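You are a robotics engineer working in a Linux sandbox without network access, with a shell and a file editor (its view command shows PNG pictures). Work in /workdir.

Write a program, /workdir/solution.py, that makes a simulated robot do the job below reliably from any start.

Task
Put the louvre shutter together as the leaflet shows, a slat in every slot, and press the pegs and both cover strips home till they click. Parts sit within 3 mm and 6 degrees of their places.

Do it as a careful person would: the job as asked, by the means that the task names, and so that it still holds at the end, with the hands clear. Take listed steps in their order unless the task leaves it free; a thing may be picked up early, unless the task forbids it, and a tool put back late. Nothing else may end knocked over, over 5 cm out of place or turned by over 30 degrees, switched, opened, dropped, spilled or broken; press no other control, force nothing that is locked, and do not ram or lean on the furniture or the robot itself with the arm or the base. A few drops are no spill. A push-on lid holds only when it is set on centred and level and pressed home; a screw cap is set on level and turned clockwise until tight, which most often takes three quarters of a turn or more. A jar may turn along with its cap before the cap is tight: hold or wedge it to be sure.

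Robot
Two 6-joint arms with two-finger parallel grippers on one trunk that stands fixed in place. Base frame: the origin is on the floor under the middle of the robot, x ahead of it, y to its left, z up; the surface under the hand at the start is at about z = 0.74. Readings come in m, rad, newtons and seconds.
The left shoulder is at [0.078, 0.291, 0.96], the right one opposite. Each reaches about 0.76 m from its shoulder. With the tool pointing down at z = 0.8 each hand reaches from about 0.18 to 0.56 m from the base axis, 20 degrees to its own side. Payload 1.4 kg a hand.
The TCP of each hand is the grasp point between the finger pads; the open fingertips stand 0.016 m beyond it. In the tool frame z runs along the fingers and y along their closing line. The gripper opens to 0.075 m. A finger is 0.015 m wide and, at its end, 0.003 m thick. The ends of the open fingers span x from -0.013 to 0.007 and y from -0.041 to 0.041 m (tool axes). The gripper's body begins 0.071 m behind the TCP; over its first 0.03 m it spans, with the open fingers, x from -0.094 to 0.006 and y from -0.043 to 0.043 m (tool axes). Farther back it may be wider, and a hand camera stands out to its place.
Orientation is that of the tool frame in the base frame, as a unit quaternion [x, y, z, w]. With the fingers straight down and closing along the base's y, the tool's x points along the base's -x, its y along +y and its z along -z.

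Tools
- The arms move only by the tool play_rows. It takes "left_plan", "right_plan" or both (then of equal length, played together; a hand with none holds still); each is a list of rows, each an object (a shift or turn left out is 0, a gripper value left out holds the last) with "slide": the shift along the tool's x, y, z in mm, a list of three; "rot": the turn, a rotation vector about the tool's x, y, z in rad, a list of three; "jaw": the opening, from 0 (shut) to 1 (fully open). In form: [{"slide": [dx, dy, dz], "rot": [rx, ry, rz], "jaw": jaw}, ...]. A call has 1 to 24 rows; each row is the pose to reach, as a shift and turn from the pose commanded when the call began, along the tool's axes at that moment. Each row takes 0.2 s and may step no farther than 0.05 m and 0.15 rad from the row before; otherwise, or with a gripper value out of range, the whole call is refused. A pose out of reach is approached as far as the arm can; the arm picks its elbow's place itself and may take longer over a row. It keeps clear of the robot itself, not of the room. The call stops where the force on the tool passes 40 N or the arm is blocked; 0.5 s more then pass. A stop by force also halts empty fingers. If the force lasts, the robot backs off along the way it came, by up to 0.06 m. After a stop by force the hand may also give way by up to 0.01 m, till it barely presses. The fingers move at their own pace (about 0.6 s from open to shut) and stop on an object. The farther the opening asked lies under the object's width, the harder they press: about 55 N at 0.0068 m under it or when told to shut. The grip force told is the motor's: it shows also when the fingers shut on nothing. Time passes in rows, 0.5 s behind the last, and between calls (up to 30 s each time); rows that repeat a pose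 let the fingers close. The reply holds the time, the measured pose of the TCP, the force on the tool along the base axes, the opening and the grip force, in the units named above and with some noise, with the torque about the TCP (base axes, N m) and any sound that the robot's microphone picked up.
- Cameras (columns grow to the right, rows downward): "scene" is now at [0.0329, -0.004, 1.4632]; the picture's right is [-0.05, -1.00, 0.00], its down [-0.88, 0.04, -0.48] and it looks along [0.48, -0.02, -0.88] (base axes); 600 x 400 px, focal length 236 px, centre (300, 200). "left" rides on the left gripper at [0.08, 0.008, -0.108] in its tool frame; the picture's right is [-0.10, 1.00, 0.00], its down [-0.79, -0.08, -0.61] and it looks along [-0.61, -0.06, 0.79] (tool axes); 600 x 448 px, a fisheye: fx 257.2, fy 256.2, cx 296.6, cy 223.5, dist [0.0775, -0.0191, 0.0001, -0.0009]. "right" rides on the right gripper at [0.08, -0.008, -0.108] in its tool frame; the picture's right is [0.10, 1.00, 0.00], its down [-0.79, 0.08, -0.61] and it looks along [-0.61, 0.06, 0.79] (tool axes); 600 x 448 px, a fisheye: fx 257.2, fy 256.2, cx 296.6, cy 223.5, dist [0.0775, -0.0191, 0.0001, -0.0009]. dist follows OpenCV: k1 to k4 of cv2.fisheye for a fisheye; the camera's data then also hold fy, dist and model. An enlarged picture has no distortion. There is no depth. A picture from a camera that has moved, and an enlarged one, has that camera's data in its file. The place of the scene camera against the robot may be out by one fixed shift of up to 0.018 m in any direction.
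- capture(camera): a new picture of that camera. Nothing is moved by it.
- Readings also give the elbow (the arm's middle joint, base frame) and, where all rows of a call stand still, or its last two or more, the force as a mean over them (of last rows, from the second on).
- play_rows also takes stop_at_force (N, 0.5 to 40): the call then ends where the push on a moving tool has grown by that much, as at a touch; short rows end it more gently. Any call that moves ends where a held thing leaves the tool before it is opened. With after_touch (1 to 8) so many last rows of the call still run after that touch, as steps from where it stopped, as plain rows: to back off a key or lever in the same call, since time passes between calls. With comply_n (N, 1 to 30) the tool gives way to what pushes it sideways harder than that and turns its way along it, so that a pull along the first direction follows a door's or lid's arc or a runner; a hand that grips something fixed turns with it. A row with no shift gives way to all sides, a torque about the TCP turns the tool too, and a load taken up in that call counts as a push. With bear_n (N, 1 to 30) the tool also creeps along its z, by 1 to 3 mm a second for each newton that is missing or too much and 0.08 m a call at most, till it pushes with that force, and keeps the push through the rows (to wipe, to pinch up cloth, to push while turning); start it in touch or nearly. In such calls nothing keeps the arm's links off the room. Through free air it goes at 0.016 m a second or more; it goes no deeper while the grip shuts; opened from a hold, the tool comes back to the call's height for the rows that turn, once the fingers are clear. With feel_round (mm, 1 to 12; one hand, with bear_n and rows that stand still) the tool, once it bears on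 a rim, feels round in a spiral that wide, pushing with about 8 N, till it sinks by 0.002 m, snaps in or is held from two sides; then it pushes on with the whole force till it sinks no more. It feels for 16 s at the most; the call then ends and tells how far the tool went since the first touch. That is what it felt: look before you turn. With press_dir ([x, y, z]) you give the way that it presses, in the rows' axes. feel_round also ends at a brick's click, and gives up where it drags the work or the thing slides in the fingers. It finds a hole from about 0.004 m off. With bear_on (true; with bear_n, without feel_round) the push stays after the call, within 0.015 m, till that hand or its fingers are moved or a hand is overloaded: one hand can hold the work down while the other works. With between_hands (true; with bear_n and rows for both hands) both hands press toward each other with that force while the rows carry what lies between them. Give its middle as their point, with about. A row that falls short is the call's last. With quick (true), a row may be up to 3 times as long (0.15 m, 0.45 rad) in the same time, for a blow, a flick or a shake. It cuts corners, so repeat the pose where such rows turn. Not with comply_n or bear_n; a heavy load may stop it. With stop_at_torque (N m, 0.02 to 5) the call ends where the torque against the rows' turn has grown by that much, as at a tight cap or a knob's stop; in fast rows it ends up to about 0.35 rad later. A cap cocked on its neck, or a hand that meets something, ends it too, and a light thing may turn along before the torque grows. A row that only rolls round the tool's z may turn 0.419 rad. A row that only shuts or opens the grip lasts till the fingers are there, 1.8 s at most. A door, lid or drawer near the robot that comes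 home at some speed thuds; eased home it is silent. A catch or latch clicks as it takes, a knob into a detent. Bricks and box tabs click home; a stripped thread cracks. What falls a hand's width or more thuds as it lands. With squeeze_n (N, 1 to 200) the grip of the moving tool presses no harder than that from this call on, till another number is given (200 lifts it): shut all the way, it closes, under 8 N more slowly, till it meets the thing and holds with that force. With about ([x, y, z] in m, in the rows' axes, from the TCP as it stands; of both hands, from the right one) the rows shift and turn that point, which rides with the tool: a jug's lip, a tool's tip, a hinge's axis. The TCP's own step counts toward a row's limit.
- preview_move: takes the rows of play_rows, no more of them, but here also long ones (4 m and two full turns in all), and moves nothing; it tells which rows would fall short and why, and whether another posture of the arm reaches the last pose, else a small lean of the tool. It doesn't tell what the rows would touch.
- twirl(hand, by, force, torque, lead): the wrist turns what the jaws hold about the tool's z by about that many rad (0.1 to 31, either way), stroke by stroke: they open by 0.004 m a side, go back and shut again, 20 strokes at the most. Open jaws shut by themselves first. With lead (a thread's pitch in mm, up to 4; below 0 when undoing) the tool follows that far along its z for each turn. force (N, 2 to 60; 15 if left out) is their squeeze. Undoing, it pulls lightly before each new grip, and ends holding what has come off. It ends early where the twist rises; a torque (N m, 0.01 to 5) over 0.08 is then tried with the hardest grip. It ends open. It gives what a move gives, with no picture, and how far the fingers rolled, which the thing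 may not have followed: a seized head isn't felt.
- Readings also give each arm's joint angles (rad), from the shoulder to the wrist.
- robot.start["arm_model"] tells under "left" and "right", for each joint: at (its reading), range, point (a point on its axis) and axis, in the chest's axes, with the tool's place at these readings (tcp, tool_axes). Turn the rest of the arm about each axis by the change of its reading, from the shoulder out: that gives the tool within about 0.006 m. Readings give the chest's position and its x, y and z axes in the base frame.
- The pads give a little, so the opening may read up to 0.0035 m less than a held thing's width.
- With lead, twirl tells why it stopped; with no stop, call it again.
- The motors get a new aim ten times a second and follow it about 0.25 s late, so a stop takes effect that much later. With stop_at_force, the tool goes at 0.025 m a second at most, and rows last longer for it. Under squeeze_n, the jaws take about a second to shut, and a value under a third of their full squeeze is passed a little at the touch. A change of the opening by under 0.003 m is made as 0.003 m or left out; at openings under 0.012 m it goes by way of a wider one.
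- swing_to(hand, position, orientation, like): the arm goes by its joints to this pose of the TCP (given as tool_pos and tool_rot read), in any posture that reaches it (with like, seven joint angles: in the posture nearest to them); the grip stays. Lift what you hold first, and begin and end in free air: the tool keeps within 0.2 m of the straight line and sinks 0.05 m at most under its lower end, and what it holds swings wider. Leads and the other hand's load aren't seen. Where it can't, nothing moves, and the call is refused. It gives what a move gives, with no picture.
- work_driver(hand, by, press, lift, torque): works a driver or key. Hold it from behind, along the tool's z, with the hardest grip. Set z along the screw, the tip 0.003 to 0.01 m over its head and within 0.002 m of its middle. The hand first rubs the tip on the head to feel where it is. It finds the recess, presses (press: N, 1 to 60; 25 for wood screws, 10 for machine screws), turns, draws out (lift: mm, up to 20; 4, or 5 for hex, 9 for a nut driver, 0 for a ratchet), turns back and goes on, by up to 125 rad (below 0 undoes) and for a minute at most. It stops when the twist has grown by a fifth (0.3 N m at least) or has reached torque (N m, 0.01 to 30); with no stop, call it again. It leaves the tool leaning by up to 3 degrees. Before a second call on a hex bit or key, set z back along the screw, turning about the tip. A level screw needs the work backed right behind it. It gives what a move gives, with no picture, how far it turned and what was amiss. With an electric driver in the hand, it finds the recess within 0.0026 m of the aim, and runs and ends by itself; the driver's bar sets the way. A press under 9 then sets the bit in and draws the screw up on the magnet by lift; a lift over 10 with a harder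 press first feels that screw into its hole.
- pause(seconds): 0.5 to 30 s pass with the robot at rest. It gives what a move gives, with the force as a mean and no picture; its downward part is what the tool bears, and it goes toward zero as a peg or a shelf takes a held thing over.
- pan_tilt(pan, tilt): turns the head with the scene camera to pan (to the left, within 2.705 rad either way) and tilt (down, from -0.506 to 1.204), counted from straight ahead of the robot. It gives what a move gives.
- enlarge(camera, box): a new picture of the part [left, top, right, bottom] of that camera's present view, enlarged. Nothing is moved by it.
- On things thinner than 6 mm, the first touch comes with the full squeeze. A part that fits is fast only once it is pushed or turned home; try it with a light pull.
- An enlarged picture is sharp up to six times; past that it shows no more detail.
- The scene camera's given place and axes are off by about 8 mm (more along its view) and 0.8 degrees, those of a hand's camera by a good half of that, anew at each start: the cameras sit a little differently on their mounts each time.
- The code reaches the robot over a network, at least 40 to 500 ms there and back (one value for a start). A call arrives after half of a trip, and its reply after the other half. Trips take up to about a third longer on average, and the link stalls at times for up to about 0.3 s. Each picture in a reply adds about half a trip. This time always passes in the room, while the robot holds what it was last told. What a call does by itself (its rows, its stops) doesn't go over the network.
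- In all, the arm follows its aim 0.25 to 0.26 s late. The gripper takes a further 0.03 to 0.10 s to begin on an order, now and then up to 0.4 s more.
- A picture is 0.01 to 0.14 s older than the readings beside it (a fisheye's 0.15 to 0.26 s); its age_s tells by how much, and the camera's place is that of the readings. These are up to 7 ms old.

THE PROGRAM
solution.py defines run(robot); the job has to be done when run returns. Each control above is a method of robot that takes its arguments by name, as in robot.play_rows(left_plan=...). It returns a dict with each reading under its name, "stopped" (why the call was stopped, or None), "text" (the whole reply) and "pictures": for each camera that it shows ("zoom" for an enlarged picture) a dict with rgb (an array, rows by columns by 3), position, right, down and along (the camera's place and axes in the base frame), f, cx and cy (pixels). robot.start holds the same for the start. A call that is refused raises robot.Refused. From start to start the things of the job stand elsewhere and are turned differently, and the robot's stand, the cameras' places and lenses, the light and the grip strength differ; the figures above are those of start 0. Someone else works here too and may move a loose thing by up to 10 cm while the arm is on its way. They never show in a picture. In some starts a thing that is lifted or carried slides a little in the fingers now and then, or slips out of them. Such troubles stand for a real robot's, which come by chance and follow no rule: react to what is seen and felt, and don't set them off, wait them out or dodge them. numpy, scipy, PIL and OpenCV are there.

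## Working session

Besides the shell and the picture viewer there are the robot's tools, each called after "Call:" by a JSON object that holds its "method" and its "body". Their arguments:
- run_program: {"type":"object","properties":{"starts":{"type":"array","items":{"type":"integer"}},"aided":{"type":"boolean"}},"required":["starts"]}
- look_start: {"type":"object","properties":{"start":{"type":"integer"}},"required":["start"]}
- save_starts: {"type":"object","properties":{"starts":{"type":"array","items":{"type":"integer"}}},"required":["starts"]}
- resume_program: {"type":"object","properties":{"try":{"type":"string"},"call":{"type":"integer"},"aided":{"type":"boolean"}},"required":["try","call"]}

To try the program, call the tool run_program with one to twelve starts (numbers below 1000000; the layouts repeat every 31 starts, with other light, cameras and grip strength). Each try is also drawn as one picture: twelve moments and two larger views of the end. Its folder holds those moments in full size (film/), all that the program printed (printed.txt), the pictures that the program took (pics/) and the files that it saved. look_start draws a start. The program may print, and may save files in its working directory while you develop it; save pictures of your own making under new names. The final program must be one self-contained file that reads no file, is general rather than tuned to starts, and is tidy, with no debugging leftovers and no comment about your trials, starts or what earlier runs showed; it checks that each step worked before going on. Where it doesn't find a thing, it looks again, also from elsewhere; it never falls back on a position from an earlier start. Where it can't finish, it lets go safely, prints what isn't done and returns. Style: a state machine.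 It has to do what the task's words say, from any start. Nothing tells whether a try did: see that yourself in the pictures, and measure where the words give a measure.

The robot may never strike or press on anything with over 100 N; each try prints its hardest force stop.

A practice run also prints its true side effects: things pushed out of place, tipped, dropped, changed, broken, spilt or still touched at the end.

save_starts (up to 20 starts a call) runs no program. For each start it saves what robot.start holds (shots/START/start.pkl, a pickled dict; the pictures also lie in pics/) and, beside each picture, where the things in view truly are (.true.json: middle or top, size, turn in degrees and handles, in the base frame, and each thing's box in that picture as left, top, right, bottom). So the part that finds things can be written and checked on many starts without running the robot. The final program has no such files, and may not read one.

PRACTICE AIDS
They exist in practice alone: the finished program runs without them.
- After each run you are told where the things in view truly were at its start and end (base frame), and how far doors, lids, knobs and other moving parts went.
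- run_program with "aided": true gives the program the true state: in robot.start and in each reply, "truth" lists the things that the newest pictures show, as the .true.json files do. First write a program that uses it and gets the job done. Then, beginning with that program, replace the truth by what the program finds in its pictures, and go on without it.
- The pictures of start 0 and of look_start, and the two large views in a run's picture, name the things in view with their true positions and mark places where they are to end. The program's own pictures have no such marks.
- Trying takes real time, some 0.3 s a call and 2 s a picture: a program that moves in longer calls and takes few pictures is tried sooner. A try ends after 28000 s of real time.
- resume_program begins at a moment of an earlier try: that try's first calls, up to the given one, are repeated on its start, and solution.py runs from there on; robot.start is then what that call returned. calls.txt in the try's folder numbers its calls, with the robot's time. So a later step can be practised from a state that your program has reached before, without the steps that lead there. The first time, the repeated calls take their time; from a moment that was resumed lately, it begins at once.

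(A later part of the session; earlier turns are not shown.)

```bash
cd /workdir; cat src/a_geom.py src/b_parts.py
```

```text
"""Puts the louvre shutter together: frame, pegs, slats and cover strips.

One Gaussian belief holds the errors of both arms and all cameras and the poses of all parts.
Edge fits of the parts' models to pictures keep it up to date, and a state machine (Job) works
through the leaflet's steps, looking before and after each of them.
"""
import collections
import itertools
import re

import cv2
import numpy as np
from scipy.spatial import ConvexHull
from scipy.spatial.transform import Rotation

MM = 0.001
TABLE = 0.74
EX, EY, EZ = np.eye(3)


class Setback(Exception):
    """A step did not go as planned; the state machine looks again and starts it anew."""


# ---------------------------------------------------------------- poses

def rot(vector):
    return cv2.Rodrigues(np.asarray(vector, float))[0]


def rotvec(T):
    return cv2.Rodrigues(np.ascontiguousarray(T[:3, :3]))[0].ravel()


def pose(R, p=(0, 0, 0)):
    T = np.eye(4)
    T[:3, :3], T[:3, 3] = R, p
    return T


def shift(x=0.0, y=0.0, z=0.0):
    return pose(np.eye(3), (x, y, z))


def turn(x=0.0, y=0.0, z=0.0):
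    return pose(rot((x, y, z)))


def flat(x, y, z, yaw):
    return pose(rot((0, 0, yaw)), (x, y, z))


def yaw_of(T):
    return np.arctan2(T[1, 0] - T[0, 1], T[0, 0] + T[1, 1])


QUARTER_TURNS = np.array([pose(R.round()) for R in Rotation.create_group('O').as_matrix()])


def squared(T):
    """The pose at T's place whose axes lie along those of the parent, as near to T's own as may be."""
    return shift(*T[:3, 3]) @ QUARTER_TURNS[(QUARTER_TURNS * T).sum((1, 2)).argmax()]


def inv(T):
    return pose(T[:3, :3].T, -T[:3, :3].T @ T[:3, 3])


def apply(T, points):
    return np.asarray(points, float) @ T[:3, :3].T + T[:3, 3]


def from_twist(d):
    return pose(rot(d[3:]), d[:3])


def twist(A, B):
    """The shift and turn from pose A to pose B, in A's axes."""
    D = inv(A) @ B
    return np.r_[D[:3, 3], rotvec(D)]


def apart(poses, T):
    """How far some poses are from another one; a radian counts as 0.14 m."""
    return norm(((poses - T) * (0.1, 0.1, 0.1, 1)).reshape(-1, 16))


def between(A, B, share):
    return A @ from_twist(share * twist(A, B))


def adjoint(T):
    R, p = T[:3, :3], T[:3, 3]
    A = np.zeros((6, 6))
    A[:3, :3] = A[3:, 3:] = R
    A[:3, 3:] = np.array([[0, -p[2], p[1]], [p[2], 0, -p[0]], [-p[1], p[0], 0]]) @ R
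    return A


def norm(v):
    return np.linalg.norm(v, axis=-1)


def unit(v):
    return v / (norm(v)[..., None] + 1e-12)


def wrap(angle):
    return (angle + np.pi) % (2 * np.pi) - np.pi


# ---------------------------------------------------------------- arm kinematics

SIDE = {'left': 1, 'right': -1}
DOWN = pose(np.diag([-1.0, 1.0, -1.0]))
JOINT_MIN = np.array([-2.583, -1.536, 0.035, -1.536, 0.035, -2.059])
JOINT_MAX = np.array([3.019, 2.059, 3.054, 1.536, 3.107, 2.059])
STIFFNESS = np.array([80.0, 80.0, 80.0, 10.0, 10.0, 10.0])
UPPER_ARM, FOREARM, FOREARM_BEND = 0.264, np.hypot(0.245, 0.06), np.arctan2(0.06, 0.245)
WRIST, TOOL_LENGTH, TOOL_OFFSET = 0.074, 0.1663, 0.044
LINK_MASSES = ((1, 1.4, (0, 0, 0.13)), (2, 1.0, (0.12, 0, 0.05)), (3, 0.45, (0, 0, -0.04)),
               (4, 0.4, (0, 0, -0.01)), (6, 0.7, (-0.04, 0, -0.1)))


def arm_base(side):
    return np.array([0.06, 0.3 * side, 0.96])


def chain(side, q):
    """The poses of the six links and of the tool."""
    steps = (pose(rot((0, 0, -side * q[0])), arm_base(side)),
             pose(rot((0, q[1], 0)), (0.02, 0, 0)),
             pose(rot((0, q[2] - np.pi / 2, 0)), (0, 0, UPPER_ARM)),
             pose(rot((0, q[3] - np.pi / 2, 0)), (0.245, 0, 0.06)),
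             pose(rot((side * (q[4] - np.pi / 2), 0, 0)), (0, 0, -WRIST)),
             turn(z=side * q[5]),
             shift(-TOOL_OFFSET, 0, -TOOL_LENGTH) @ DOWN)
    return list(itertools.accumulate(steps, np.matmul))


def forward(side, q):
    return chain(side, q)[-1]


def joint_twists(side, links, point=(0, 0, 0)):
    """6 x 6: the speed of `point` and the turn of the tool for each joint."""
    local = (-side * EZ, EY, EY, EY, side * EX, side * EZ)
    axes = np.array([T[:3, :3] @ a for T, a in zip(links, local)])
    arms = np.asarray(point) - np.array([T[:3, 3] for T in links[:6]])
    return np.c_[np.cross(axes, arms), axes].T


def gravity_torques(side, links):
    torques = np.zeros(6)
    for link, mass, centre in LINK_MASSES:
        lift = joint_twists(side, links, apply(links[link], centre))[2]
        torques[:link + 1] -= 9.81 * mass * lift[:link + 1]
    return torques


def inverse(side, T):
    """Joint angles for tool poses (..., 4, 4); NaN where the arm is too short."""
    x, z = T[..., :3, 0], T[..., :3, 2]
    w = T[..., :3, 3] - TOOL_OFFSET * x - TOOL_LENGTH * z - arm_base(side)
    azimuth = np.arctan2(w[..., 1], w[..., 0])
    c, s = np.cos(azimuth), np.sin(azimuth)
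    roll = np.arcsin(np.clip(c * z[..., 1] - s * z[..., 0], -1, 1))
    pitch = np.arctan2(-(c * z[..., 0] + s * z[..., 1]), -z[..., 2])
    r = np.hypot(w[..., 0], w[..., 1]) - 0.02 + WRIST * np.sin(pitch)
    h = w[..., 2] + WRIST * np.cos(pitch)
    cosine = (r * r + h * h - UPPER_ARM ** 2 - FOREARM ** 2) / (2 * UPPER_ARM * FOREARM)
    bend = np.arccos(np.where(np.abs(cosine) <= 1, cosine, np.nan))
    q1 = np.arctan2(r, h) - np.arctan2(FOREARM * np.sin(bend), UPPER_ARM + FOREARM * np.cos(bend))
    q2 = bend + FOREARM_BEND
    out, across = -(c * x[..., 0] + s * x[..., 1]), s * x[..., 0] - c * x[..., 1]
    ahead = np.cos(pitch) * out + np.sin(pitch) * x[..., 2]
    up = np.sin(pitch) * out - np.cos(pitch) * x[..., 2]
    spin = np.arctan2(np.cos(roll) * across + np.sin(roll) * up, ahead)
    return np.stack([-side * azimuth, q1, q2, pitch + np.pi - q1 - q2,
                     np.pi / 2 + side * roll, side * spin], -1)


def leeway(q):
    """How far joint angles are from their limits and from a stretched elbow; below 0 if out of reach."""
    room = np.minimum(q - JOINT_MIN, JOINT_MAX - q).min(-1)
    return np.nan_to_num(np.minimum(room, (q[..., 2] - FOREARM_BEND) / 3), nan=-1.0)


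# ---------------------------------------------------------------- models of the parts

SLOT_X = -87.57 * MM + 25 * MM * np.arange(9)
SLOT_SLANT = np.radians(40)
RAIL_X, STILE_Y, PEG_Y, PIN_X, PIN_Y = 137 * MM, 78 * MM, 74 * MM, 85 * MM, 73 * MM
OPENING, FINGERTIP = 75 * MM, 16 * MM
LIGHT_ON_DARK, PALE_ON_DARK, DARK_ON_LIGHT = (1.0, -0.5, 0.0), (0.6, 0.1, 0.0), (0.0, -1.0, 0.0)


def corners(low, high):
    return np.array(list(itertools.product(*zip(low, high))), float)


def block(half, chamfer=0.0, centre=(0, 0, 0)):
    """The corners of a box, with all its edges chamfered."""
    half = np.asarray(half, float)
    sizes = [half - chamfer * (1 - axis) for axis in np.eye(3)] if chamfer else [half]
    return np.vstack([corners(-size, size) for size in sizes]) + centre


def rod(rings, centre=(0, 0, 0), sides=16):
    """The corners of an upright round rod, from (radius, height) pairs."""
    angles = np.arange(sides) * 2 * np.pi / sides
    return np.array([(r * np.cos(a), r * np.sin(a), z) for r, z in rings for a in angles]) + centre


class Shape:
    """Convex pieces that hide things, and points on the edges that a camera sees.

    An edge point has a place, a tangent, a direction into its face, that face's normal and the
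    normal of the face beyond the edge.
    """

    def __init__(self, half, colour=LIGHT_ON_DARK, step=3 * MM):
        self.half, self.colour, self.step = np.asarray(half, float), np.float32(colour), step
        self.pieces, self.vertices, self.edges = [], np.zeros((0, 3)), np.zeros((0, 5, 3))

    def rim(self):
        """Points round the middle of the shape's box."""
        along = np.linspace(-self.half[0], self.half[0], 2 + int(self.half[0] / (14 * MM)))
        return np.array([(x, y, 0) for x in along for y in (-self.half[1], self.half[1])])

    def hull(self):
        """Points along the long edges of the shape's box."""
        return np.vstack([self.rim() + side * self.half[2] * EZ for side in (-1, 1)])

    def add_edge(self, a, b, face, beyond):
        a, b = np.asarray(a, float), np.asarray(b, float)
        length, tangent = norm(b - a), unit(b - a)
        inward = np.cross(face, tangent)
        inward *= -np.sign(inward @ beyond)
        count, margin = max(3, round(length / self.step)), min(MM, length / 8)
        places = margin + (np.arange(count) + 0.5) / count * (length - 2 * margin)
        rows = [(a + s * tangent, tangent, inward, face, beyond) for s in places]
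        self.edges = np.concatenate([self.edges, rows])

    def add_piece(self, points, edges=True, shortest=2.5 * MM):
        hull = ConvexHull(points)
        self.pieces.append(np.unique(hull.equations.round(7) + 0.0, axis=0))
        self.vertices = np.vstack([self.vertices, points[hull.vertices]])
        for i, neighbours in enumerate(hull.neighbors if edges else ()):
            for k, j in enumerate(neighbours):
                a, b = points[np.delete(hull.simplices[i], k)]
                face, beyond = hull.equations[i, :3], hull.equations[j, :3]
                if face @ beyond < 0.999 and norm(b - a) > shortest:
                    self.add_edge(a, b, face, beyond)
        return self

    def add_hole(self, centre, radius):
        out = rod([(1, 0)], sides=12)
        rows = [(centre + radius * u, np.cross(EZ, u), u, EZ, -u) for u in out]
        self.edges = np.concatenate([self.edges, rows])

    def drop_edges(self, unwanted):
        self.edges = self.edges[~unwanted(*(self.edges[:, 0].T / MM))]


def moved_edges(T, edges):
    return edges @ T[:3, :3].T + np.outer((1, 0, 0, 0, 0), T[:3, 3])


def stile_shape(side):
    """The slots face -side along y and run down toward -x."""
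    shape = Shape(np.array([155, 18, 16]) * MM)
    shape.add_piece(block(shape.half))
    shape.drop_edges(lambda x, y, z: (z > 15.9) & (y * side < -17.9)
                     & (np.abs(x[:, None] - SLOT_X / MM).min(1) < 5.4))
    top, mouth, back, width = 16 * MM, -18 * MM * side, -10 * MM * side, 4.4 * MM
    for x in SLOT_X:
        shape.add_edge((x - width, back, top), (x + width, back, top), EZ, -side * EY)
        for s in (-1, 1):
            shape.add_edge((x + s * width, mouth, top), (x + s * width, back, top), EZ, -s * EX)
    for s in (-1, 1):
        shape.add_hole((s * RAIL_X, (PEG_Y - STILE_Y) * side, top), 4.2 * MM)
        shape.add_hole((s * PIN_X, (PIN_Y - STILE_Y) * side, top), 3.25 * MM)
    return shape


def rail_shape():
    """Its length lies along x."""
    shape = Shape(np.array([86, 18, 16]) * MM)
    shape.add_piece(block(np.array([60, 18, 16]) * MM))
    for s in (-1, 1):
        tenon = np.vstack([block(np.array([12, 12, 5]) * MM, centre=(s * 72 * MM, 0, 0)),
                           block(np.array([13, 10, 3]) * MM, centre=(s * 73 * MM, 0, 0))])
        shape.add_piece(tenon, shortest=4 * MM)
        shape.add_hole((s * PEG_Y, 0, 5 * MM), 4.3 * MM)
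    shape.drop_edges(lambda x, y, z: (np.abs(np.abs(x) - 60) < 0.1) & (np.abs(y) < 12.1) & (np.abs(z) < 5.1))
    return shape


def slat_shape():
    """Its length lies along x and its thickness along y."""
    shape = Shape(np.array([67, 3, 16]) * MM, PALE_ON_DARK)
    return shape.add_piece(block(shape.half, 1.5 * MM), shortest=1.5 * MM)


def peg_shape():
    shape = Shape(np.array([4, 4, 20.5]) * MM, DARK_ON_LIGHT, MM)
    rings = np.array([(2.5, -20.5), (4, -16.5), (4, 20.5)]) * MM
    return shape.add_piece(rod(rings), shortest=MM)


def strip_shape():
    shape = Shape(np.array([117, 13, 5]) * MM, (1.0, -0.7, 0.0))
    return shape.add_piece(block(shape.half, 0.9 * MM))


def stand_shape(half, solid=False):
    shape = Shape(np.array(half) * MM, (1.0, -1.0, 0.0))
    return shape.add_piece(block(shape.half)) if solid else shape


FINGER_FRONT = 6 * MM
FINGER_LEVELS = np.array([(16, -4.9, 1.7), (12, -9.2, 2.4), (0, -19.4, 4.5), (-11.5, -26.4, 6.6),
                          (-20, -32, 9.9), (-40, -44, 18.5), (-66, -58, 24)]) * MM  # z, rear x, thickness


def finger_shape(side):
    """Its pad lies in the plane y = 0 and faces -side; the other axes are the tool's."""
    shape = Shape(np.zeros(3))
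    for levels in (FINGER_LEVELS[:4], FINGER_LEVELS[3:]):
        shape.add_piece(np.array([(x, side * y, z) for z, rear, thick in levels
                                  for x in (FINGER_FRONT, rear) for y in (0, thick)]), edges=False)
    return shape


def open_jaws_shape():
    """The outline of the fully open fingers, as their own camera sees it."""
    shape = Shape(np.zeros(3), DARK_ON_LIGHT, 0.7 * MM)
    for s in (-1, 1):
        pad = s * OPENING / 2
        outer = [(FINGER_FRONT, pad + s * thick, z) for z, _, thick in FINGER_LEVELS[:6]]
        rear = [(x, pad, z) for z, x, _ in FINGER_LEVELS[:5]]
        shape.add_edge((FINGER_FRONT, pad, FINGERTIP), rear[0], -s * EY, EZ)
        for line, face, beyond in ((outer, EX, s * EY), (rear, -s * EY, -EX)):
            for a, b in zip(line, line[1:]):
                shape.add_edge(a, b, face, beyond)
    return shape


def palm_shape():
    shape = Shape(np.zeros(3))
    shape.add_piece(corners((-0.094, -0.05, -0.11), (0.01, 0.05, -0.064)), edges=False)
    shape.add_piece(corners((0.0, -0.022, -0.14), (0.11, 0.022, -0.1)), edges=False)
    return shape.add_piece(corners((-0.085, -0.04, -0.2), (0.0, 0.04, -0.11)), edges=False)


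def link_shapes():
    """Rough boxes round the upper arm, the forearm and the wrist, by the number of their link."""
    boxes = {1: ((-0.04, -0.05, -0.04), (0.04, 0.05, 0.3)), 2: ((-0.04, -0.05, -0.04), (0.28, 0.05, 0.1)),
             3: ((-0.04, -0.05, -0.11), (0.08, 0.05, 0.04))}
    return {link: Shape(np.zeros(3)).add_piece(corners(*box), edges=False) for link, box in boxes.items()}


def hand_spheres():
    """Spheres round a hand, with a margin: centre, radius, and the side of the finger that carries it."""
    fingers = [(x, s * thick, z, 1.5 * MM, s) for z, rear, thick in FINGER_LEVELS[[0, 2, 4, 5]]
               for x in np.linspace(rear, FINGER_FRONT, 3) for s in (-1, 1)]
    palm = [(x, y, -0.088, 0.027, 0) for x in (-0.077, -0.011) for y in (-0.028, 0.028)]
    rest = [(0.085, 0, -0.118, 0.028, 0), (0.04, 0, -0.125, 0.02, 0),
            (-0.044, 0, -0.115, 0.05, 0), (-0.044, 0, -0.175, 0.055, 0)]
    return np.array(fingers + palm + rest)


def box_distance(points, T, half):
    d = np.abs((points - T[:3, 3]) @ T[:3, :3]) - half
    return norm(np.maximum(d, 0)) + np.minimum(d.max(-1), 0)


# ---------------------------------------------------------------- ways to hold the parts

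HALF_TURN = turn(z=np.pi)
SPHERES = hand_spheres()
Grasp = collections.namedtuple('Grasp', 'turn taken held opening roll')


class Grasps:
    """Tool poses on a part: as the fingers close (`taken`) and once the pads have squared it up (`held`).

    `turns` are the part's symmetries. The fingers can follow it into its seat up to `short` from home.
    """

    def __init__(self, shape, rows, turns, short=0.0):
        body = SPHERES[SPHERES[:, 4] == 0]
        rows = [row for row in rows
                if (box_distance(apply(row[0], body[:, :3]), np.eye(4), shape.half) > body[:, 3]).all()]
        self.taken, self.held, self.opening, self.roll, self.cost = map(np.array, zip(*rows))
        self.turns, self.short = np.array(turns), short

    def pick(self, costs):
        """The cheapest grasp by costs (turns, grasps)."""
        t, k = np.unravel_index(costs.argmin(), costs.shape)
        return Grasp(self.turns[t], self.turns[t] @ self.taken[k], self.held[k], self.opening[k], self.roll[k])


def tip_grasp(x, z, pitch, roll=0.0):
    """The tool pose whose lowest fingertip corner lies at (x, z) on a part."""
    corner = 0.5 * MM + 3 * MM * np.clip(-2 * pitch, -1, 1)
    return (shift(x, 0, z + 4 * MM * abs(np.sin(pitch))) @ turn(x=roll) @ DOWN @ turn(y=pitch)
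            @ shift(-corner, 0, -FINGERTIP))


def bar_grasps(shape, places, symmetric):
    rows = []
    for x, pitch, roll, flip in itertools.product(np.array(places) * MM, (0, -0.25, 0.25, -0.5, -0.7),
                                                  (0, -0.2, 0.2, -0.38, 0.38), (0,) if symmetric else (0, np.pi)):
        lean = turn(z=flip) @ shift(z=(8 + 19 * abs(roll)) * MM) @ DOWN @ turn(y=pitch)
        rows.append((shift(x) @ turn(x=roll) @ lean, shift(x) @ lean, (48 + 20 * abs(roll)) * MM, roll,
                     70 * x * x + 1.5 * pitch * pitch + 4 * abs(roll)))
    return Grasps(shape, rows, [np.eye(4), HALF_TURN][:1 + symmetric])


def slat_grasps(shape, astray=False):
    """A slat is held by its faces; one that has fallen flat has to be taken by its edges."""
    rows = [(tip_grasp(0, 5 * MM, pitch, roll), tip_grasp(0, 5 * MM, pitch), 20 * MM, roll,
             2 * abs(pitch) + 3 * abs(roll)) for pitch in (0, -0.2, 0.2, -0.4) for roll in (0, -0.1, 0.1)]
    if not astray:
        return Grasps(shape, rows, [np.eye(4), HALF_TURN])
    rows += [(turn(x=np.pi / 2) @ tip_grasp(x * MM, -1.2 * MM, pitch),) * 2
             + (42 * MM, 0, 1 + abs(pitch) + abs(x) / 50) for x in (0, -25, 25) for pitch in (0, -0.25, 0.25, -0.5)]
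    return Grasps(shape, rows, [np.eye(4), HALF_TURN, turn(x=np.pi), turn(y=np.pi)], 25 * MM)


def peg_grasps(shape, astray=False):
    """A peg is held by its head; on one that has fallen over, the fingers lean toward its tip unless it is only moved."""
    tools = {pitch: tip_grasp(0, 12.5 * MM, pitch) for pitch in (0, -0.2, -0.35, -0.5, -0.62)}
    rows = [(T, T, 20 * MM, 0, 3 * pitch * pitch) for pitch, T in tools.items()]
    for pitch in (-0.95, -0.85, -0.72, -0.6, 0.5, 0.6, -0.25, 0.25, -0.01, 0.01) if astray else ():
        T = turn(y=-np.sign(pitch) * np.pi / 2) @ tip_grasp(np.clip(24 * pitch, -12, 12) * MM, -3.2 * MM, pitch)
        rows.append((T, T, 20 * MM, 0, 1))
    return Grasps(shape, rows, [turn(z=yaw) for yaw in np.arange(18) * np.pi / 9], 8 * MM * astray)


def strip_grasps(shape, astray=False):
    """A strip is best held where one of its ends lies just below the camera; a fallen one leaves less room."""
    costs = {-60: 0, -45: 0.1, -80: 0.5, -30: 0.6, 0: 2.5, 30: 3, 60: 3.5}
    rows = [(tip_grasp(x * MM, z * MM, pitch),) * 2 + (opening * MM, 0, cost + 2 * pitch * pitch + (z > 0))
            for z, opening in ((-2.5, 38), (0.5, 32))[:1 + astray]
            for x, cost in costs.items() for pitch in (0, -0.2, 0.2, -0.35, -0.5, -0.62)]
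    return Grasps(shape, rows, [np.eye(4), HALF_TURN])
```

```bash
cd /workdir; cat src/c_vision.py
```

```text
# ---------------------------------------------------------------- the belief

class Belief:
    """A joint Gaussian over the errors of all its members (arms, cameras, parts)."""

    def __init__(self):
        self.cov, self.members = np.zeros((0, 0)), []

    def enrol(self, member, sigma):
        member.at = slice(len(self.cov), len(self.cov) + len(sigma))
        self.cov = np.pad(self.cov, (0, len(sigma)))
        self.members.append(member)
        self.widen(member.at, sigma)

    def widen(self, at, sigma, keep=1.0):
        """Keeps a share of what is known of some errors and adds new doubt to them."""
        keep = np.broadcast_to(keep, len(sigma))
        self.cov[at] *= keep[:, None]
        self.cov[:, at] *= keep
        self.cov[at, at] += np.diag(np.square(sigma))

    def loosen(self, moves):
        """Allows for bodies having moved together, each by a shift and turn in its parent's axes."""
        mode = np.zeros(len(self.cov))
        for body, move in moves.items():
            mode[body.at] = (np.reshape(move, (2, 3)) @ body.T[:3, :3]).ravel()
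        self.cov += np.outer(mode, mode)

    def update(self, H, residual):
        """A Kalman update with measurements of unit variance."""
        gain = np.linalg.solve(H @ self.cov @ H.T + np.eye(len(H)), H @ self.cov).T
        error = gain @ residual
        self.cov = self.cov - gain @ H @ self.cov
        self.cov = (self.cov + self.cov.T) / 2
        for member in self.members:
            member.correct(error[member.at])


class Body:
    """Something rigid, with an uncertain pose on its parent (None: the room)."""

    def __init__(self, belief, T, sigma, parent=None, shape=None, name=''):
        self.belief, self.T, self.parent, self.shape, self.name = belief, T.copy(), parent, shape, name
        belief.enrol(self, sigma)

    def world(self):
        return self.T if self.parent is None else self.parent.world() @ self.T

    def jacobian(self):
        J = np.zeros((6, len(self.belief.cov))) if self.parent is None else self.parent.jacobian()
        J[:, self.at] += adjoint(self.world())
        return J

    def correct(self, error):
        self.T = self.T @ from_twist(error)

    def put(self, parent, T, sigma):
        self.parent, self.T = parent, T.copy()
        self.belief.widen(self.at, sigma, 0.0)

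    def doubt(self, sigma, pivot=np.eye(4)):
        """Allows for its having moved along and about the axes of a pose on it."""
        self.belief.cov[self.at, self.at] += adjoint(pivot) * np.square(sigma) @ adjoint(pivot).T


def on_plane(distance, angle):
    """The doubt about something that lies flat."""
    return np.array([distance, distance, 0.1 * MM, 0.001, 0.001, angle])


SHOVED = on_plane(3 * MM, 0.02)


class ArmModel:
    """Where a tool truly is, given the joint readings.

    The errors are the arm's seat, joint offsets, sag under gravity and slack that changes as it moves.
    """
    SEAT, OFFSET, SAG, SLACK = (slice(6 * i, 6 * i + 6) for i in range(4))
    SLACK_SIGMA = np.array([1.3, 1.0, 1.0, 2.5, 2.2, 2.5]) * MM

    def __init__(self, belief, side, q):
        self.belief, self.side, self.error = belief, side, np.zeros(24)
        self.error[self.SAG] = np.array([0, 0.7, 1.5, 3.5, 0.5, 0]) * MM
        sigma = np.r_[15, 15, 10, 12, 12, 15, 15, 15, 20, 35, 25, 25, 0, 0.6, 1, 3, 3, 0] * MM
        belief.enrol(self, np.r_[sigma, self.SLACK_SIGMA])
        self.q = q
        self.read(q)

    def read(self, q):
        keep = np.exp(-np.abs(q - self.q) / np.array([0.04, 0.2, 0.2, 0.15, 0.1, 0.1]))
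        self.error[self.SLACK] *= keep
        self.belief.widen(slice(self.at.stop - 6, self.at.stop), self.SLACK_SIGMA * np.sqrt(1 - keep ** 2), keep)
        self.q, self.load = q, gravity_torques(self.side, chain(self.side, q))
        self.correct(0.0)

    def seat(self):
        return shift(*arm_base(self.side)) @ from_twist(self.error[self.SEAT]) @ shift(*-arm_base(self.side))

    def bias(self, load):
        return self.error[self.OFFSET] + self.error[self.SAG] * load + self.error[self.SLACK]

    def correct(self, error):
        self.error += error
        self.links = self.seat() @ np.array(chain(self.side, self.q + self.bias(self.load)))

    def world(self):
        return self.links[-1]

    def jacobian(self):
        J, joints = np.zeros((6, len(self.belief.cov))), joint_twists(self.side, self.links)
        J[:, self.at] = np.c_[adjoint(shift(*arm_base(self.side))), joints, joints * self.load, joints]
        return J

    def pose_at(self, q):
        return self.seat() @ forward(self.side, q + self.bias(self.load))

    def rough_joints(self, T):
        """The readings that go with true tool poses (..., 4, 4), with the sag as it is now."""
        return inverse(self.side, inv(self.seat()) @ T) - self.bias(self.load)

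    def joints_for(self, T):
        q = inverse(self.side, inv(self.seat()) @ T)
        if np.isnan(q).any():
            raise Setback('a pose is out of reach')
        return q - self.bias(gravity_torques(self.side, chain(self.side, q - self.bias(self.load))))


# ---------------------------------------------------------------- pictures

def camera_pose(picture):
    U, _, V = np.linalg.svd(np.c_[picture['right'], picture['down'], picture['along']])
    return pose(U @ V, picture['position'])


def sample(image, pixels):
    pixels = np.asarray(pixels, np.float32)
    return cv2.remap(image, pixels[..., 0], pixels[..., 1], cv2.INTER_LINEAR, borderMode=cv2.BORDER_REPLICATE)


class View:
    """A picture and the camera that took it. Once it is `past`, the hands are no longer where it shows them.

    A search notes the edges of the `known` parts in it.
    """

    def __init__(self, picture, camera):
        self.camera, self.rgb, self.known, self.past = camera, np.float32(picture['rgb']), None, False
        self.size = np.array(self.rgb.shape[1::-1])
        self.focal = np.array([picture['f'], picture.get('fy', picture['f'])])
        self.centre = np.array([picture['cx'], picture['cy']]) - 0.5
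        self.dist = picture['dist'] if picture.get('model') == 'fisheye' else None
        self.level = max(np.percentile(self.rgb[::4, ::4, 1], 70), 40) / 120

    def lens(self, points):
        """Pixels of points given in the camera's axes."""
        if self.dist is None:
            return self.centre + self.focal * points[..., :2] / np.maximum(points[..., 2:], MM)
        radius = norm(points[..., :2])
        angle = np.arctan2(radius, points[..., 2])
        bent = angle * np.polyval(np.r_[self.dist[::-1], 1], angle ** 2)
        return self.centre + self.focal * points[..., :2] * (bent / np.maximum(radius, 1e-9))[..., None]

    def project(self, points):
        return self.lens(apply(inv(self.camera.world()), points))

    def shows(self, pixels, margin=4):
        inside = ((pixels > margin) & (pixels < self.size - 1 - margin)).all(-1)
        return inside if self.dist is None else inside & (norm(pixels - self.centre) < 1.08 * self.focal[0])

    def channel(self, colour, blur):
        return cv2.GaussianBlur(self.rgb @ colour / np.float32(self.level), (0, 0), blur)


def first_hit(eye, rays, shape, T, grow=0.0):
    """How far rays go till they enter a shape; infinite where they miss it."""
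    eye, rays = apply(inv(T), eye), rays @ T[:3, :3]
    nearest = np.full(len(rays), np.inf)
    for planes in shape.pieces:
        slope = rays @ planes[:, :3].T
        reach = (grow - planes[:, 3] - planes[:, :3] @ eye) / np.where(np.abs(slope) < 1e-9, 1e-9, slope)
        enter = np.where(slope <= -1e-9, reach, -np.inf).max(1)
        leave = np.where(slope > -1e-9, reach, np.inf).min(1)
        nearest = np.where((enter < leave) & (enter > 0), np.minimum(nearest, enter), nearest)
    return nearest


class Fit:
    """The pose of a body that lays its edges on those of a picture."""
    FLOOR = np.array([0.15, 0.15, 0.15, 1.5, 1.5, 1.5]) * MM
    CONTRAST = 6.0

    def __init__(self, view, body, others):
        self.view, self.body = view, body
        self.start = inv(view.camera.world()) @ body.world()
        self.H = adjoint(inv(body.world())) @ (body.jacobian() - view.camera.jacobian())
        self.cov = self.H @ body.belief.cov @ self.H.T + np.diag(self.FLOOR ** 2) / 100
        self.others = [(shape, inv(body.world()) @ T, grow, alike) for shape, T, grow, alike in others]
        self.image = view.channel(body.shape.colour, 0.6)
        self.offset, self.info, self.score, self.count = np.zeros(6), np.zeros((6, 6)), 0.0, 0
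        self.edges = self.visible_edges(self.offset)

    def visible_edges(self, offset):
        shape, T = self.body.shape, self.start @ from_twist(offset)
        eye, up = inv(T)[:3, 3], self.body.world()[2, :3]
        place, _, _, face, beyond = shape.edges.transpose(1, 0, 2)
        rays = unit(place - eye)
        outline = (rays * beyond).sum(1) > -0.02
        lit = ((face - beyond) @ up > 0.6) & (self.body.name not in ('peg', 'strip'))
        seen = apply(T, place)
        edges = shape.edges[((rays * face).sum(1) < -0.02) & (outline | lit) & (seen[:, 2] > 0)
                            & self.view.shows(self.view.lens(seen))]
        place, tangent, inward = edges[:, :3].transpose(1, 0, 2)
        rays, distance = unit(place - eye), norm(place - eye)
        outward = unit(np.cross(rays, tangent))
        outward *= -np.sign((outward * inward).sum(1))[:, None]
        past = unit(rays + outward * 2 / self.view.focal[0])
        keep = first_hit(eye, rays, shape, np.eye(4)) > distance - 2 * MM
        own = first_hit(eye, past, shape, np.eye(4)) + 8 * MM
        for other, U, grow, alike in self.others:
            keep &= first_hit(eye, rays, other, U, grow) > distance + grow
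            if alike:
                keep &= first_hit(eye, past, other, U) >= own
        return edges[keep]

    def project(self, offset):
        """Pixels of the edge points, their normals toward the face, and their change with the offset."""
        T = self.start @ from_twist(offset)
        place, tangent, inward = self.edges[:, :3].transpose(1, 0, 2)
        pixels = self.view.lens(apply(T, place))
        G = np.stack([self.view.lens(apply(T, place + 1e-5 * e)) - pixels for e in np.eye(3)], -1) / 1e-5
        normals = unit(np.einsum('nij,nj->ni', G, tangent)) @ [[0, 1], [-1, 0]]
        normals *= np.sign(np.einsum('ni,nij,nj->n', normals, G, inward))[:, None]
        return pixels, normals, np.concatenate([G, np.cross(place[:, None], G)], -1)

    def guesses(self, count=3):
        """Likely offsets, from scoring many draws on ever sharper pictures."""
        pixels, normals, J = (a[::len(self.edges) // 150 + 1] for a in self.project(np.zeros(6)))
        values, vectors = np.linalg.eigh(self.cov)
        root = vectors * np.sqrt(np.maximum(values, 0))
        moves = (J @ root).reshape(-1, 6)
        values, vectors = np.linalg.eigh(moves.T @ moves / len(pixels))
        root, moves, spread = root @ vectors, moves @ vectors, np.sqrt(np.maximum(values, 1e-9))
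        if spread.max() < 1.2:
            return [np.zeros(6)]
        random = np.random.default_rng(0)
        best, jitter = np.zeros((1, 6)), np.full(6, 1.4)
        for blur in np.geomspace(max(spread.max() / 5, 1.5), 1.2, 4):
            image = self.view.channel(self.body.shape.colour, blur)
            slopes = np.dstack(np.gradient(image)[::-1]) * np.float32(blur * 2.5 / 25)
            draws = np.vstack([best, best[np.arange(2500) % len(best)] + random.normal(size=(2500, 6)) * jitter])
            seen = sample(slopes, pixels + (draws @ moves.T).reshape(len(draws), -1, 2))
            merit = np.tanh((seen * normals).sum(-1)).mean(1) - 0.004 * (draws ** 2).sum(1)
            draws, best = draws[np.argsort(-merit)[:600]], []
            while len(draws) and len(best) < 12:
                best.append(draws[0])
                draws = draws[norm((draws - draws[0]) * spread) > 1.5 * blur]
            best, jitter = np.array(best), np.minimum(0.8 * blur / spread, 0.8)
        return list(best[:count] @ root.T)

    def measure(self, pixels, normals, reach):
        """How far along the normals the picture's edges lie, and how strong they are."""
        steps = np.arange(-reach - 1.5, reach + 1.51, 0.5)
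        line = pixels[:, None] + steps[:, None] * normals[:, None]
        along = normals[:, None] @ [[0, 1], [-1, 0]]
        profile = sum(sample(self.image, line + k * along) for k in (-1, 0, 1)) / 3
        slope, steps, rows = profile[:, 4:] - profile[:, :-4], steps[2:-2], np.arange(len(pixels))
        peak = (slope[:, 1:-1] >= slope[:, :-2]) & (slope[:, 1:-1] > slope[:, 2:])
        j = 1 + np.argmax(peak * slope[:, 1:-1] * np.exp(-0.5 * (steps[1:-1] / reach) ** 2), 1)
        a, b, c = slope[rows, j - 1], slope[rows, j], slope[rows, j + 1]
        where = steps[j] + 0.25 * np.clip((a - c) / np.minimum(a - 2 * b + c, -1e-6), -2, 2)
        return where, np.where(peak[rows, j - 1] & (b > self.CONTRAST), b, 0.0)

    def refine(self, offset):
        """Fits the offset, along with how much too fat the picture shows the body."""
        prior, fat = np.linalg.inv(self.cov), 0.0
        self.edges = self.visible_edges(offset)
        if len(self.edges) < 8:
            return 0.0, offset, np.zeros((6, 6)), np.zeros(6), self.edges
        coarse = max(1.0, 0.3 * MM * self.view.focal[0] / norm(self.start[:3, 3]))
        for reach in np.array([4, 3, 2, 2]) * coarse:
            pixels, normals, J = self.project(offset)
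            J = np.einsum('ni,nij->nj', normals, J)
            where, strength = self.measure(pixels, normals, reach)
            target = where + J @ offset
            for _ in range(3):
                miss = target - J @ offset - fat
                weight = np.minimum(strength / 20, 1) / (1 + (2.5 * miss / reach) ** 2) ** 2 * (3 / reach) ** 2
                share = weight / (weight.sum() + 4 / coarse ** 2)
                spare = (J - share @ J).T * weight
                info, pull = spare @ J, spare @ target
                offset = np.linalg.solve(info + prior, pull)
                fat = np.clip(share @ (target - J @ offset), -coarse, coarse)
        agree = (strength > 0) * np.exp(-0.5 * ((target - J @ offset - fat / 2) / (0.8 * coarse)) ** 2)
        return agree.mean() - 0.002 * offset @ prior @ offset, offset, info, pull, self.edges

    def solve(self):
        if len(self.edges) >= 8:
            results = [self.refine(guess) for guess in self.guesses()]
            self.score, self.offset, self.info, self.pull, self.edges = max(results, key=lambda r: r[0])
            self.count = len(self.edges)
        return self

    def accept(self):
        """Tells the belief what was seen, allowing for small errors that all edge points share."""
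        soften = np.linalg.inv(np.eye(6) + self.info * self.FLOOR ** 2)
        info, pull = soften @ self.info, soften @ self.pull
        values, vectors = np.linalg.eigh((info + info.T) / 2)
        root, vectors = np.sqrt(values[values > 1]), vectors[:, values > 1]
        self.body.belief.update((vectors * root).T @ self.H, vectors.T @ pull / root)
```

```bash
cd /workdir; cat src/d_search.py src/e_hand.py
```

```text
# ---------------------------------------------------------------- finding things on the bench

CELL = 2 * MM
GRID_ORIGIN, GRID_SIZE = np.array([0.1, -0.7]), (420, 650)
GRID = GRID_ORIGIN + CELL * np.dstack(np.meshgrid(*map(np.arange, GRID_SIZE)))
MIDDLE = (np.abs(GRID - (0.5, -0.12)) < (0.13, 0.25)).all(-1)


def top_view(views, z):
    """The pictures laid on the level plane at height z; columns run along x and rows along y."""
    points = np.dstack([GRID, np.full(GRID.shape[:2], z)])
    image, best = np.zeros(points.shape, np.float32), np.zeros(GRID.shape[:2])
    for view in views:
        pixels = view.project(points)
        merit = np.minimum(pixels, view.size - 1 - pixels).min(-1) * view.focal[0] ** 2
        image[merit > best] = sample(view.rgb, pixels)[merit > best]
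        best = np.maximum(best, merit)
    return image / np.float32(views[0].level)


def cells(points):
    """Rows and columns of the grid under points."""
    index = np.clip(np.nan_to_num((points[..., :2] - GRID_ORIGIN) / CELL + 0.5), 0, np.array(GRID_SIZE) - 1).astype(int)
    return index[..., 1], index[..., 0]


def outline(points):
    """The convex outline of points, as a polygon on the grid."""
    return cv2.convexHull(np.int32(np.round((points[:, :2] - GRID_ORIGIN) / CELL)))


def disc(radius):
    size = 2 * round(radius / CELL) + 1
    return cv2.getStructuringElement(cv2.MORPH_ELLIPSE, (size, size))


def woodiness(image):
    """Above 0 for wood, below 0 for the green that covers most of a top view's middle."""
    tint = (image[..., 0] - image[..., 1]) / (image[..., 0] + image[..., 1] + 20)
    return tint - np.percentile(np.append(tint[MIDDLE & image.any(-1)], 0), 30) - 0.055


def bench_colour(views):
    image = top_view(views, TABLE)
    green = MIDDLE & (woodiness(image) < 0) & (image[..., 1] > 1.15 * image[..., 2])
    return np.median(image[green], 0) * views[0].level if green.any() else np.full(3, 100.0)


def find_bars(image, colour, length, width, count, row=(0,), least=0.4, within=((0, 0), 2.0)):
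    """The best places (merit, x, y, yaw) in a top view for a wooden rectangle, or for a row of them side by side."""
    side = int(np.hypot(*GRID_SIZE))
    value, wood = image @ np.float32(colour), np.clip(woodiness(image) * 30, -1, 1)
    layers = np.dstack([cv2.Sobel(value, -1, 1, 0) / 80, cv2.Sobel(value, -1, 0, 1) / 80, wood])
    long, wide = round(length / CELL), max(1, round(width / CELL))
    found = []
    for yaw in np.linspace(0, np.pi, round(0.6 * long) + 10, endpoint=False):
        back = np.c_[rot((0, 0, yaw))[:2, :2], np.zeros(2)]
        back[:, 2] = np.array(GRID_SIZE) / 2 - back[:, :2] @ (side / 2, side / 2)
        turned = cv2.warpAffine(cv2.transform(layers, rot((0, 0, -yaw))), back, (side, side),
                                flags=cv2.INTER_LINEAR | cv2.WARP_INVERSE_MAP)
        along, across, wood = cv2.split(np.clip(turned, -1, 1))
        along, across = cv2.blur(along, (1, wide)), cv2.blur(across, (long, 1))
        merit = 3 * cv2.blur(wood, (long, wide)) - 3
        for sign in (1, -1):
            merit += np.roll(cv2.dilate(sign * across, np.ones((3, 1))), sign * wide // 2, 0)
            merit += 0.7 * np.roll(cv2.dilate(sign * along, np.ones((1, 5))), sign * long // 2, 1)
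        merit = cv2.GaussianBlur(sum(np.roll(merit, -round(y / CELL), 0) for y in row) / len(row) / 3.4, (0, 0), 0.8)
        for v, u in np.argwhere((merit > least) & (merit >= cv2.dilate(merit, np.ones((9, 9))))):
            found.append((merit[v, u], *(GRID_ORIGIN + CELL * (back @ (u, v, 1))), yaw))
    found, best = np.array(sorted(found, reverse=True)).reshape(-1, 4), []
    found = found[norm(found[:, 1:3] - within[0]) < within[1]]
    while len(found) and len(best) < count:
        best.append(found[0])
        local = (found[:, 1:3] - found[0, 1:3]) @ rot((0, 0, found[0, 3]))[:2, :2]
        found = found[(np.abs(local[:, 0]) > length / 2) | (np.abs(local[:, 1]) > max(0.8 * width, 18 * MM))]
    return best


class Bench:
    """A map of the bench without the kit: its free top, and what stands on it or beside it."""
    WALL_GAP = 25 * MM

    def __init__(self, views, known):
        image = cv2.GaussianBlur(top_view(views, TABLE), (0, 0), 0.8)
        green = np.uint8((woodiness(image) < 0) & (image[..., 1] > 1.15 * image[..., 2]))
        green = cv2.morphologyEx(cv2.morphologyEx(green, cv2.MORPH_CLOSE, disc(4 * MM)), cv2.MORPH_OPEN, disc(4 * MM))
        x, y = GRID[..., 0], GRID[..., 1]
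        rows = np.abs(y[:, 0] + 0.05) < 0.3
        self.front = np.percentile(np.where(green, x, 9).min(1)[rows], 30)
        columns = (x[0] > self.front + 0.02) & (x[0] < 0.9)
        self.left_edge = np.percentile(np.where(green, y, -9).max(0)[columns], 75)
        eye, hidden = views[0].camera.world()[:3, 3], np.zeros_like(green)
        for points in known:
            cv2.fillConvexPoly(hidden, outline(eye + (points - eye) * ((TABLE - eye[2]) / (points - eye)[:, 2:])), 1)
        on_top = (x > self.front) & (y < self.left_edge)
        other = np.uint8(on_top & ((green | cv2.dilate(hidden, disc(6 * MM))) == 0))
        other = cv2.morphologyEx(other, cv2.MORPH_OPEN, disc(6 * MM))
        tall = cv2.dilate(cv2.morphologyEx(other, cv2.MORPH_OPEN, disc(0.05)), disc(0.03)) & other
        tall = (tall > 0) & (x > 0.55) | (y > self.left_edge + self.WALL_GAP)
        self.to_low, self.to_tall, self.room = (CELL * cv2.distanceTransform(np.uint8(~taken), cv2.DIST_L2, 5)
                                                for taken in (other > 0, tall, (other > 0) | ~on_top))


# ---------------------------------------------------------------- the hands

def tool_down(yaw, position, pitch=0.0):
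    """Fingers down, the camera toward the robot at yaw 0; a pitch above 0 lifts the camera."""
    return flat(*position, yaw) @ DOWN @ turn(y=pitch)


class Hand:
    """An arm with its gripper and camera; it takes true poses and works against its joints' friction."""
    FINGERS, PALM, LINKS = {s: finger_shape(s) for s in (-1, 1)}, palm_shape(), link_shapes()
    FRICTION = np.array([4.9, 7.5, 2.6, 3.5, 4.0, 3.1]) * MM
    FLEX = np.array([0.216, 0.054, 0.012, 0.025, 0.127, 0.07])
    BACKLASH = np.array([2.1, 0, 0, 0, 0, 0]) * MM
    LEARNING = np.array([0.15, 0.15, 0.12, 0.15, 0.3, 0.3])
    MOST_YIELD, MOST_SWING = 0.18, 0.12

    def __init__(self, cell, name):
        self.cell, self.name, self.side = cell, name, SIDE[name]
        start = cell.robot.start
        self.aim = self.motors = self.motors_of(start)
        self.arm = ArmModel(cell.belief, self.side, self.aim)
        self.mount = inv(forward(self.side, self.aim)) @ camera_pose(start['pictures'][name])
        self.camera = Body(cell.belief, self.mount, np.array([5, 5, 5, 8, 8, 8]) * MM, self.arm)
        self.view = View(start['pictures'][name], self.camera)
        self.lag, self.drag, self.backlash = np.zeros((3, 6))
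        self.calibrated, self.adrift, self.lessons = False, False, 0
        self.held = self.way_out = None
        self.rest = inverse(self.side, tool_down(0, (0.19, 0.3 * self.side, 1.0), -0.15))
        self.rest[0] = 0.0 if name == 'left' else -1.0
        self.read(start)

    def motors_of(self, reply):
        """The joint readings, refined by the finer reading of the tool's place."""
        q = np.delete(reply[self.name + '_joint angles'], 2)
        links = chain(self.side, q)
        J = joint_twists(self.side, links, links[-1][:3, 3])[:3]
        return q + J.T @ np.linalg.solve(J @ J.T + 0.01 * np.eye(3), reply[self.name + '_tool_pos'] - links[-1][:3, 3])

    def sense(self, motors):
        """The links stay behind their motors by backlash, and by flex under the motors' torque."""
        self.backlash = np.clip(self.backlash + 0.8 * (motors - self.motors), -self.BACKLASH, self.BACKLASH)
        self.motors = motors
        self.arm.read(motors - self.FLEX * (self.aim - motors) - self.backlash)

    def read(self, reply):
        self.sense(self.motors_of(reply))
        self.width, self.force = reply[self.name + '_grip_width'], np.array(reply[self.name + '_force'])

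    def tool(self):
        return self.arm.world()

    def span(self):
        """How thick the held part is between the pads."""
        return 2 * self.held.shape.half[np.abs(self.held.T[1, :3]).argmax()]

    def holds(self):
        return -3.5 * MM < self.width - self.span() < 2 * MM

    def doubt_grip(self, sigma):
        """Allows for the held part having moved between the pads."""
        self.held.doubt(sigma, squared(inv(self.held.T) @ shift(z=8 * MM)))

    def solids(self):
        """Shapes and poses of everything on this arm that can hide something."""
        T, pad = self.tool(), (self.span() if self.held else self.width) / 2
        return ([(shape, T @ shift(y=s * pad)) for s, shape in self.FINGERS.items()]
                + [(self.PALM, T)] + [(shape, self.arm.links[i]) for i, shape in self.LINKS.items()])

    def spheres(self, T, q, opening):
        """Centres (N, spheres, 3) and radii of spheres round the hand and the arm, for N poses."""
        local = SPHERES[:, :3] + np.multiply.outer(np.broadcast_to(opening, len(T)), np.outer(SPHERES[:, 4], EY) / 2)
        hand = local @ T[:, :3, :3].transpose(0, 2, 1) + T[:, None, :3, 3]
        q = q + self.arm.bias(self.arm.load)
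        out = np.stack([np.cos(q[:, 0]), -self.side * np.sin(q[:, 0]), 0 * q[:, 0]], -1)
        upper, fore = (out * np.sin(a)[:, None] + EZ * np.cos(a)[:, None]
                       for a in (q[:, 1], q[:, 1] + q[:, 2] - FOREARM_BEND))
        elbow = arm_base(self.side) + 0.02 * out + UPPER_ARM * upper
        arm = np.stack([elbow - 0.09 * upper] + [elbow + FOREARM * fore * k / 3 for k in range(4)], 1)
        return np.concatenate([hand, apply(self.arm.seat(), arm)], 1), np.r_[SPHERES[:, 3], [0.062] * 5]

    def bulk(self, T=None):
        """Centres and radii of spheres that the other arm has to keep out of, now or at another pose."""
        T = self.tool() if T is None else T
        centres, radii = self.spheres(T[None], self.arm.rough_joints(T[None]), self.width)
        load = apply(T @ self.held.T, self.held.shape.hull()) if self.held else np.zeros((0, 3))
        return np.vstack([centres[0], load]), np.r_[radii + self.cell.arms_apart, [15 * MM] * len(load)]

    def would_see(self, T, points):
        """The share of some points that the camera has in view, above the gripper, at tool poses (..., 4, 4)."""
        cameras = T @ self.mount
        pixels = self.view.lens((points - cameras[..., None, :3, 3]) @ cameras[..., :3, :3])
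        return (self.view.shows(pixels, 30) & (pixels[..., 1] < 0.68 * self.view.size[1])).mean(-1)

    def play(self, aims, jaw=None, step=35 * MM, hold=1, **options):
        """Runs the motors' aim through joint angles; tells whether it got through unstopped."""
        path = []
        for a, b in zip([self.aim] + list(aims), aims):
            for count in itertools.count(1):
                part = [a + (b - a) * i / count for i in range(count + 1)]
                poses = [forward(self.side, q) for q in part]
                moves = np.array([twist(A, B) for A, B in zip(poses, poses[1:])])
                if (norm(moves[:, :3]).max() <= step and norm(moves[:, 3:]).max() <= min(0.14, 8 * step)
                        and np.abs(b - a).max() <= count * self.MOST_SWING):
                    break
            path += part[1:]
        jaw_row = 2 * len(path) // 3
        path += path[-1:] * hold
        for first in range(0, len(path), 24):
            part, origin = path[first:first + 24], forward(self.side, self.aim)
            moves = [twist(origin, forward(self.side, q)) for q in part]
            rows = [{'slide': (d[:3] / MM).tolist(), 'rot': d[3:].tolist()} for d in moves]
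            if jaw is not None and first <= jaw_row < first + 24:
                rows[jaw_row - first]['jaw'] = float(np.clip(jaw / OPENING, 0, 1))
            reply = self.cell.call('play_rows', **{self.name + '_plan': rows}, **options)
            ended = bool(reply['stopped']) or 'out of reach' in reply['text']
            self.aim = self.aim_shown(reply) if ended else part[-1]
            self.adrift |= ended
            for hand in self.cell.hands:
                hand.read(reply)
            if ended:
                return False
        return True

    def aim_shown(self, reply):
        """Where the motors aim after a call that ended early, by their readings and the force they bear."""
        motors, force = self.motors_of(reply), np.array(reply[self.name + '_force'])
        return motors + self.lag + (self.give(-force) if norm(force) > 4 else self.give(self.weight() * EZ))

    def weight(self):
        return self.held.weight if self.held else 0.0

    def give(self, force):
        """How far the soft joints yield to a force on the tool."""
        return force @ joint_twists(self.side, self.arm.links, self.tool()[:3, 3])[:3] / STIFFNESS * (1 + self.FLEX)

    def drive(self, goals, force=0 * EZ, **how):
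        """Goes through joint readings, aiming ahead for friction and load, and beyond for a push."""
        if self.adrift and norm(self.force) < 4:
            self.aim = self.arm.q + self.lag + self.give(self.weight() * EZ) + self.FRICTION * self.drag
            self.adrift, self.lessons = False, 0
        give, aims = self.give(force + self.weight() * EZ), []
        give *= self.MOST_YIELD / max(np.abs(give).max(), self.MOST_YIELD)
        for goal, last in zip(goals, [self.arm.q] + goals):
            self.drag = np.clip(self.drag + (goal - last) / 0.001, -1, 1)
            aims.append(goal + self.lag + give + self.FRICTION * self.drag)
        return self.play(aims, **how)

    def go(self, goals, free=True, **how):
        """Goes through joint readings; in free air, it learns how far the joints stay behind."""
        if not self.drive(goals, **how):
            raise Setback(f'the {self.name} hand was stopped on its way')
        if free:
            behind = (goals[-1] - self.arm.q) * (np.abs(self.drag) > 0.9)
            self.lessons += 1
            self.lag = np.clip(self.lag + np.maximum(self.LEARNING, 1 / self.lessons) * behind, -0.05, 0.05)
            self.adrift |= np.abs(behind).max() > 0.06

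    def straight(self, poses, pace):
        """Joint readings along straight lines through some poses."""
        goals = []
        for A, B in zip([self.tool()] + list(poses), poses):
            d = twist(A, B)
            count = int(np.ceil(max(norm(d[:3]) / pace, norm(d[3:]) / 0.1, 1)))
            goals += [self.arm.joints_for(between(A, B, (i + 1) / count)) for i in range(count)]
        return goals

    def line(self, *poses, pace=10 * MM, **how):
        self.go(self.straight(poses, pace), step=pace + 6 * MM, **how)

    def push(self, T, force):
        """Aims so far beyond a pose that the soft joints push with that force when held there."""
        return self.drive([self.arm.joints_for(T)], force, step=8 * MM)

    def relax(self):
        """Takes the push off."""
        self.drag = np.zeros(6)
        self.drive([self.arm.q], step=15 * MM)

    def grip(self, opening):
        return self.play([self.aim], jaw=opening, hold=2)
```

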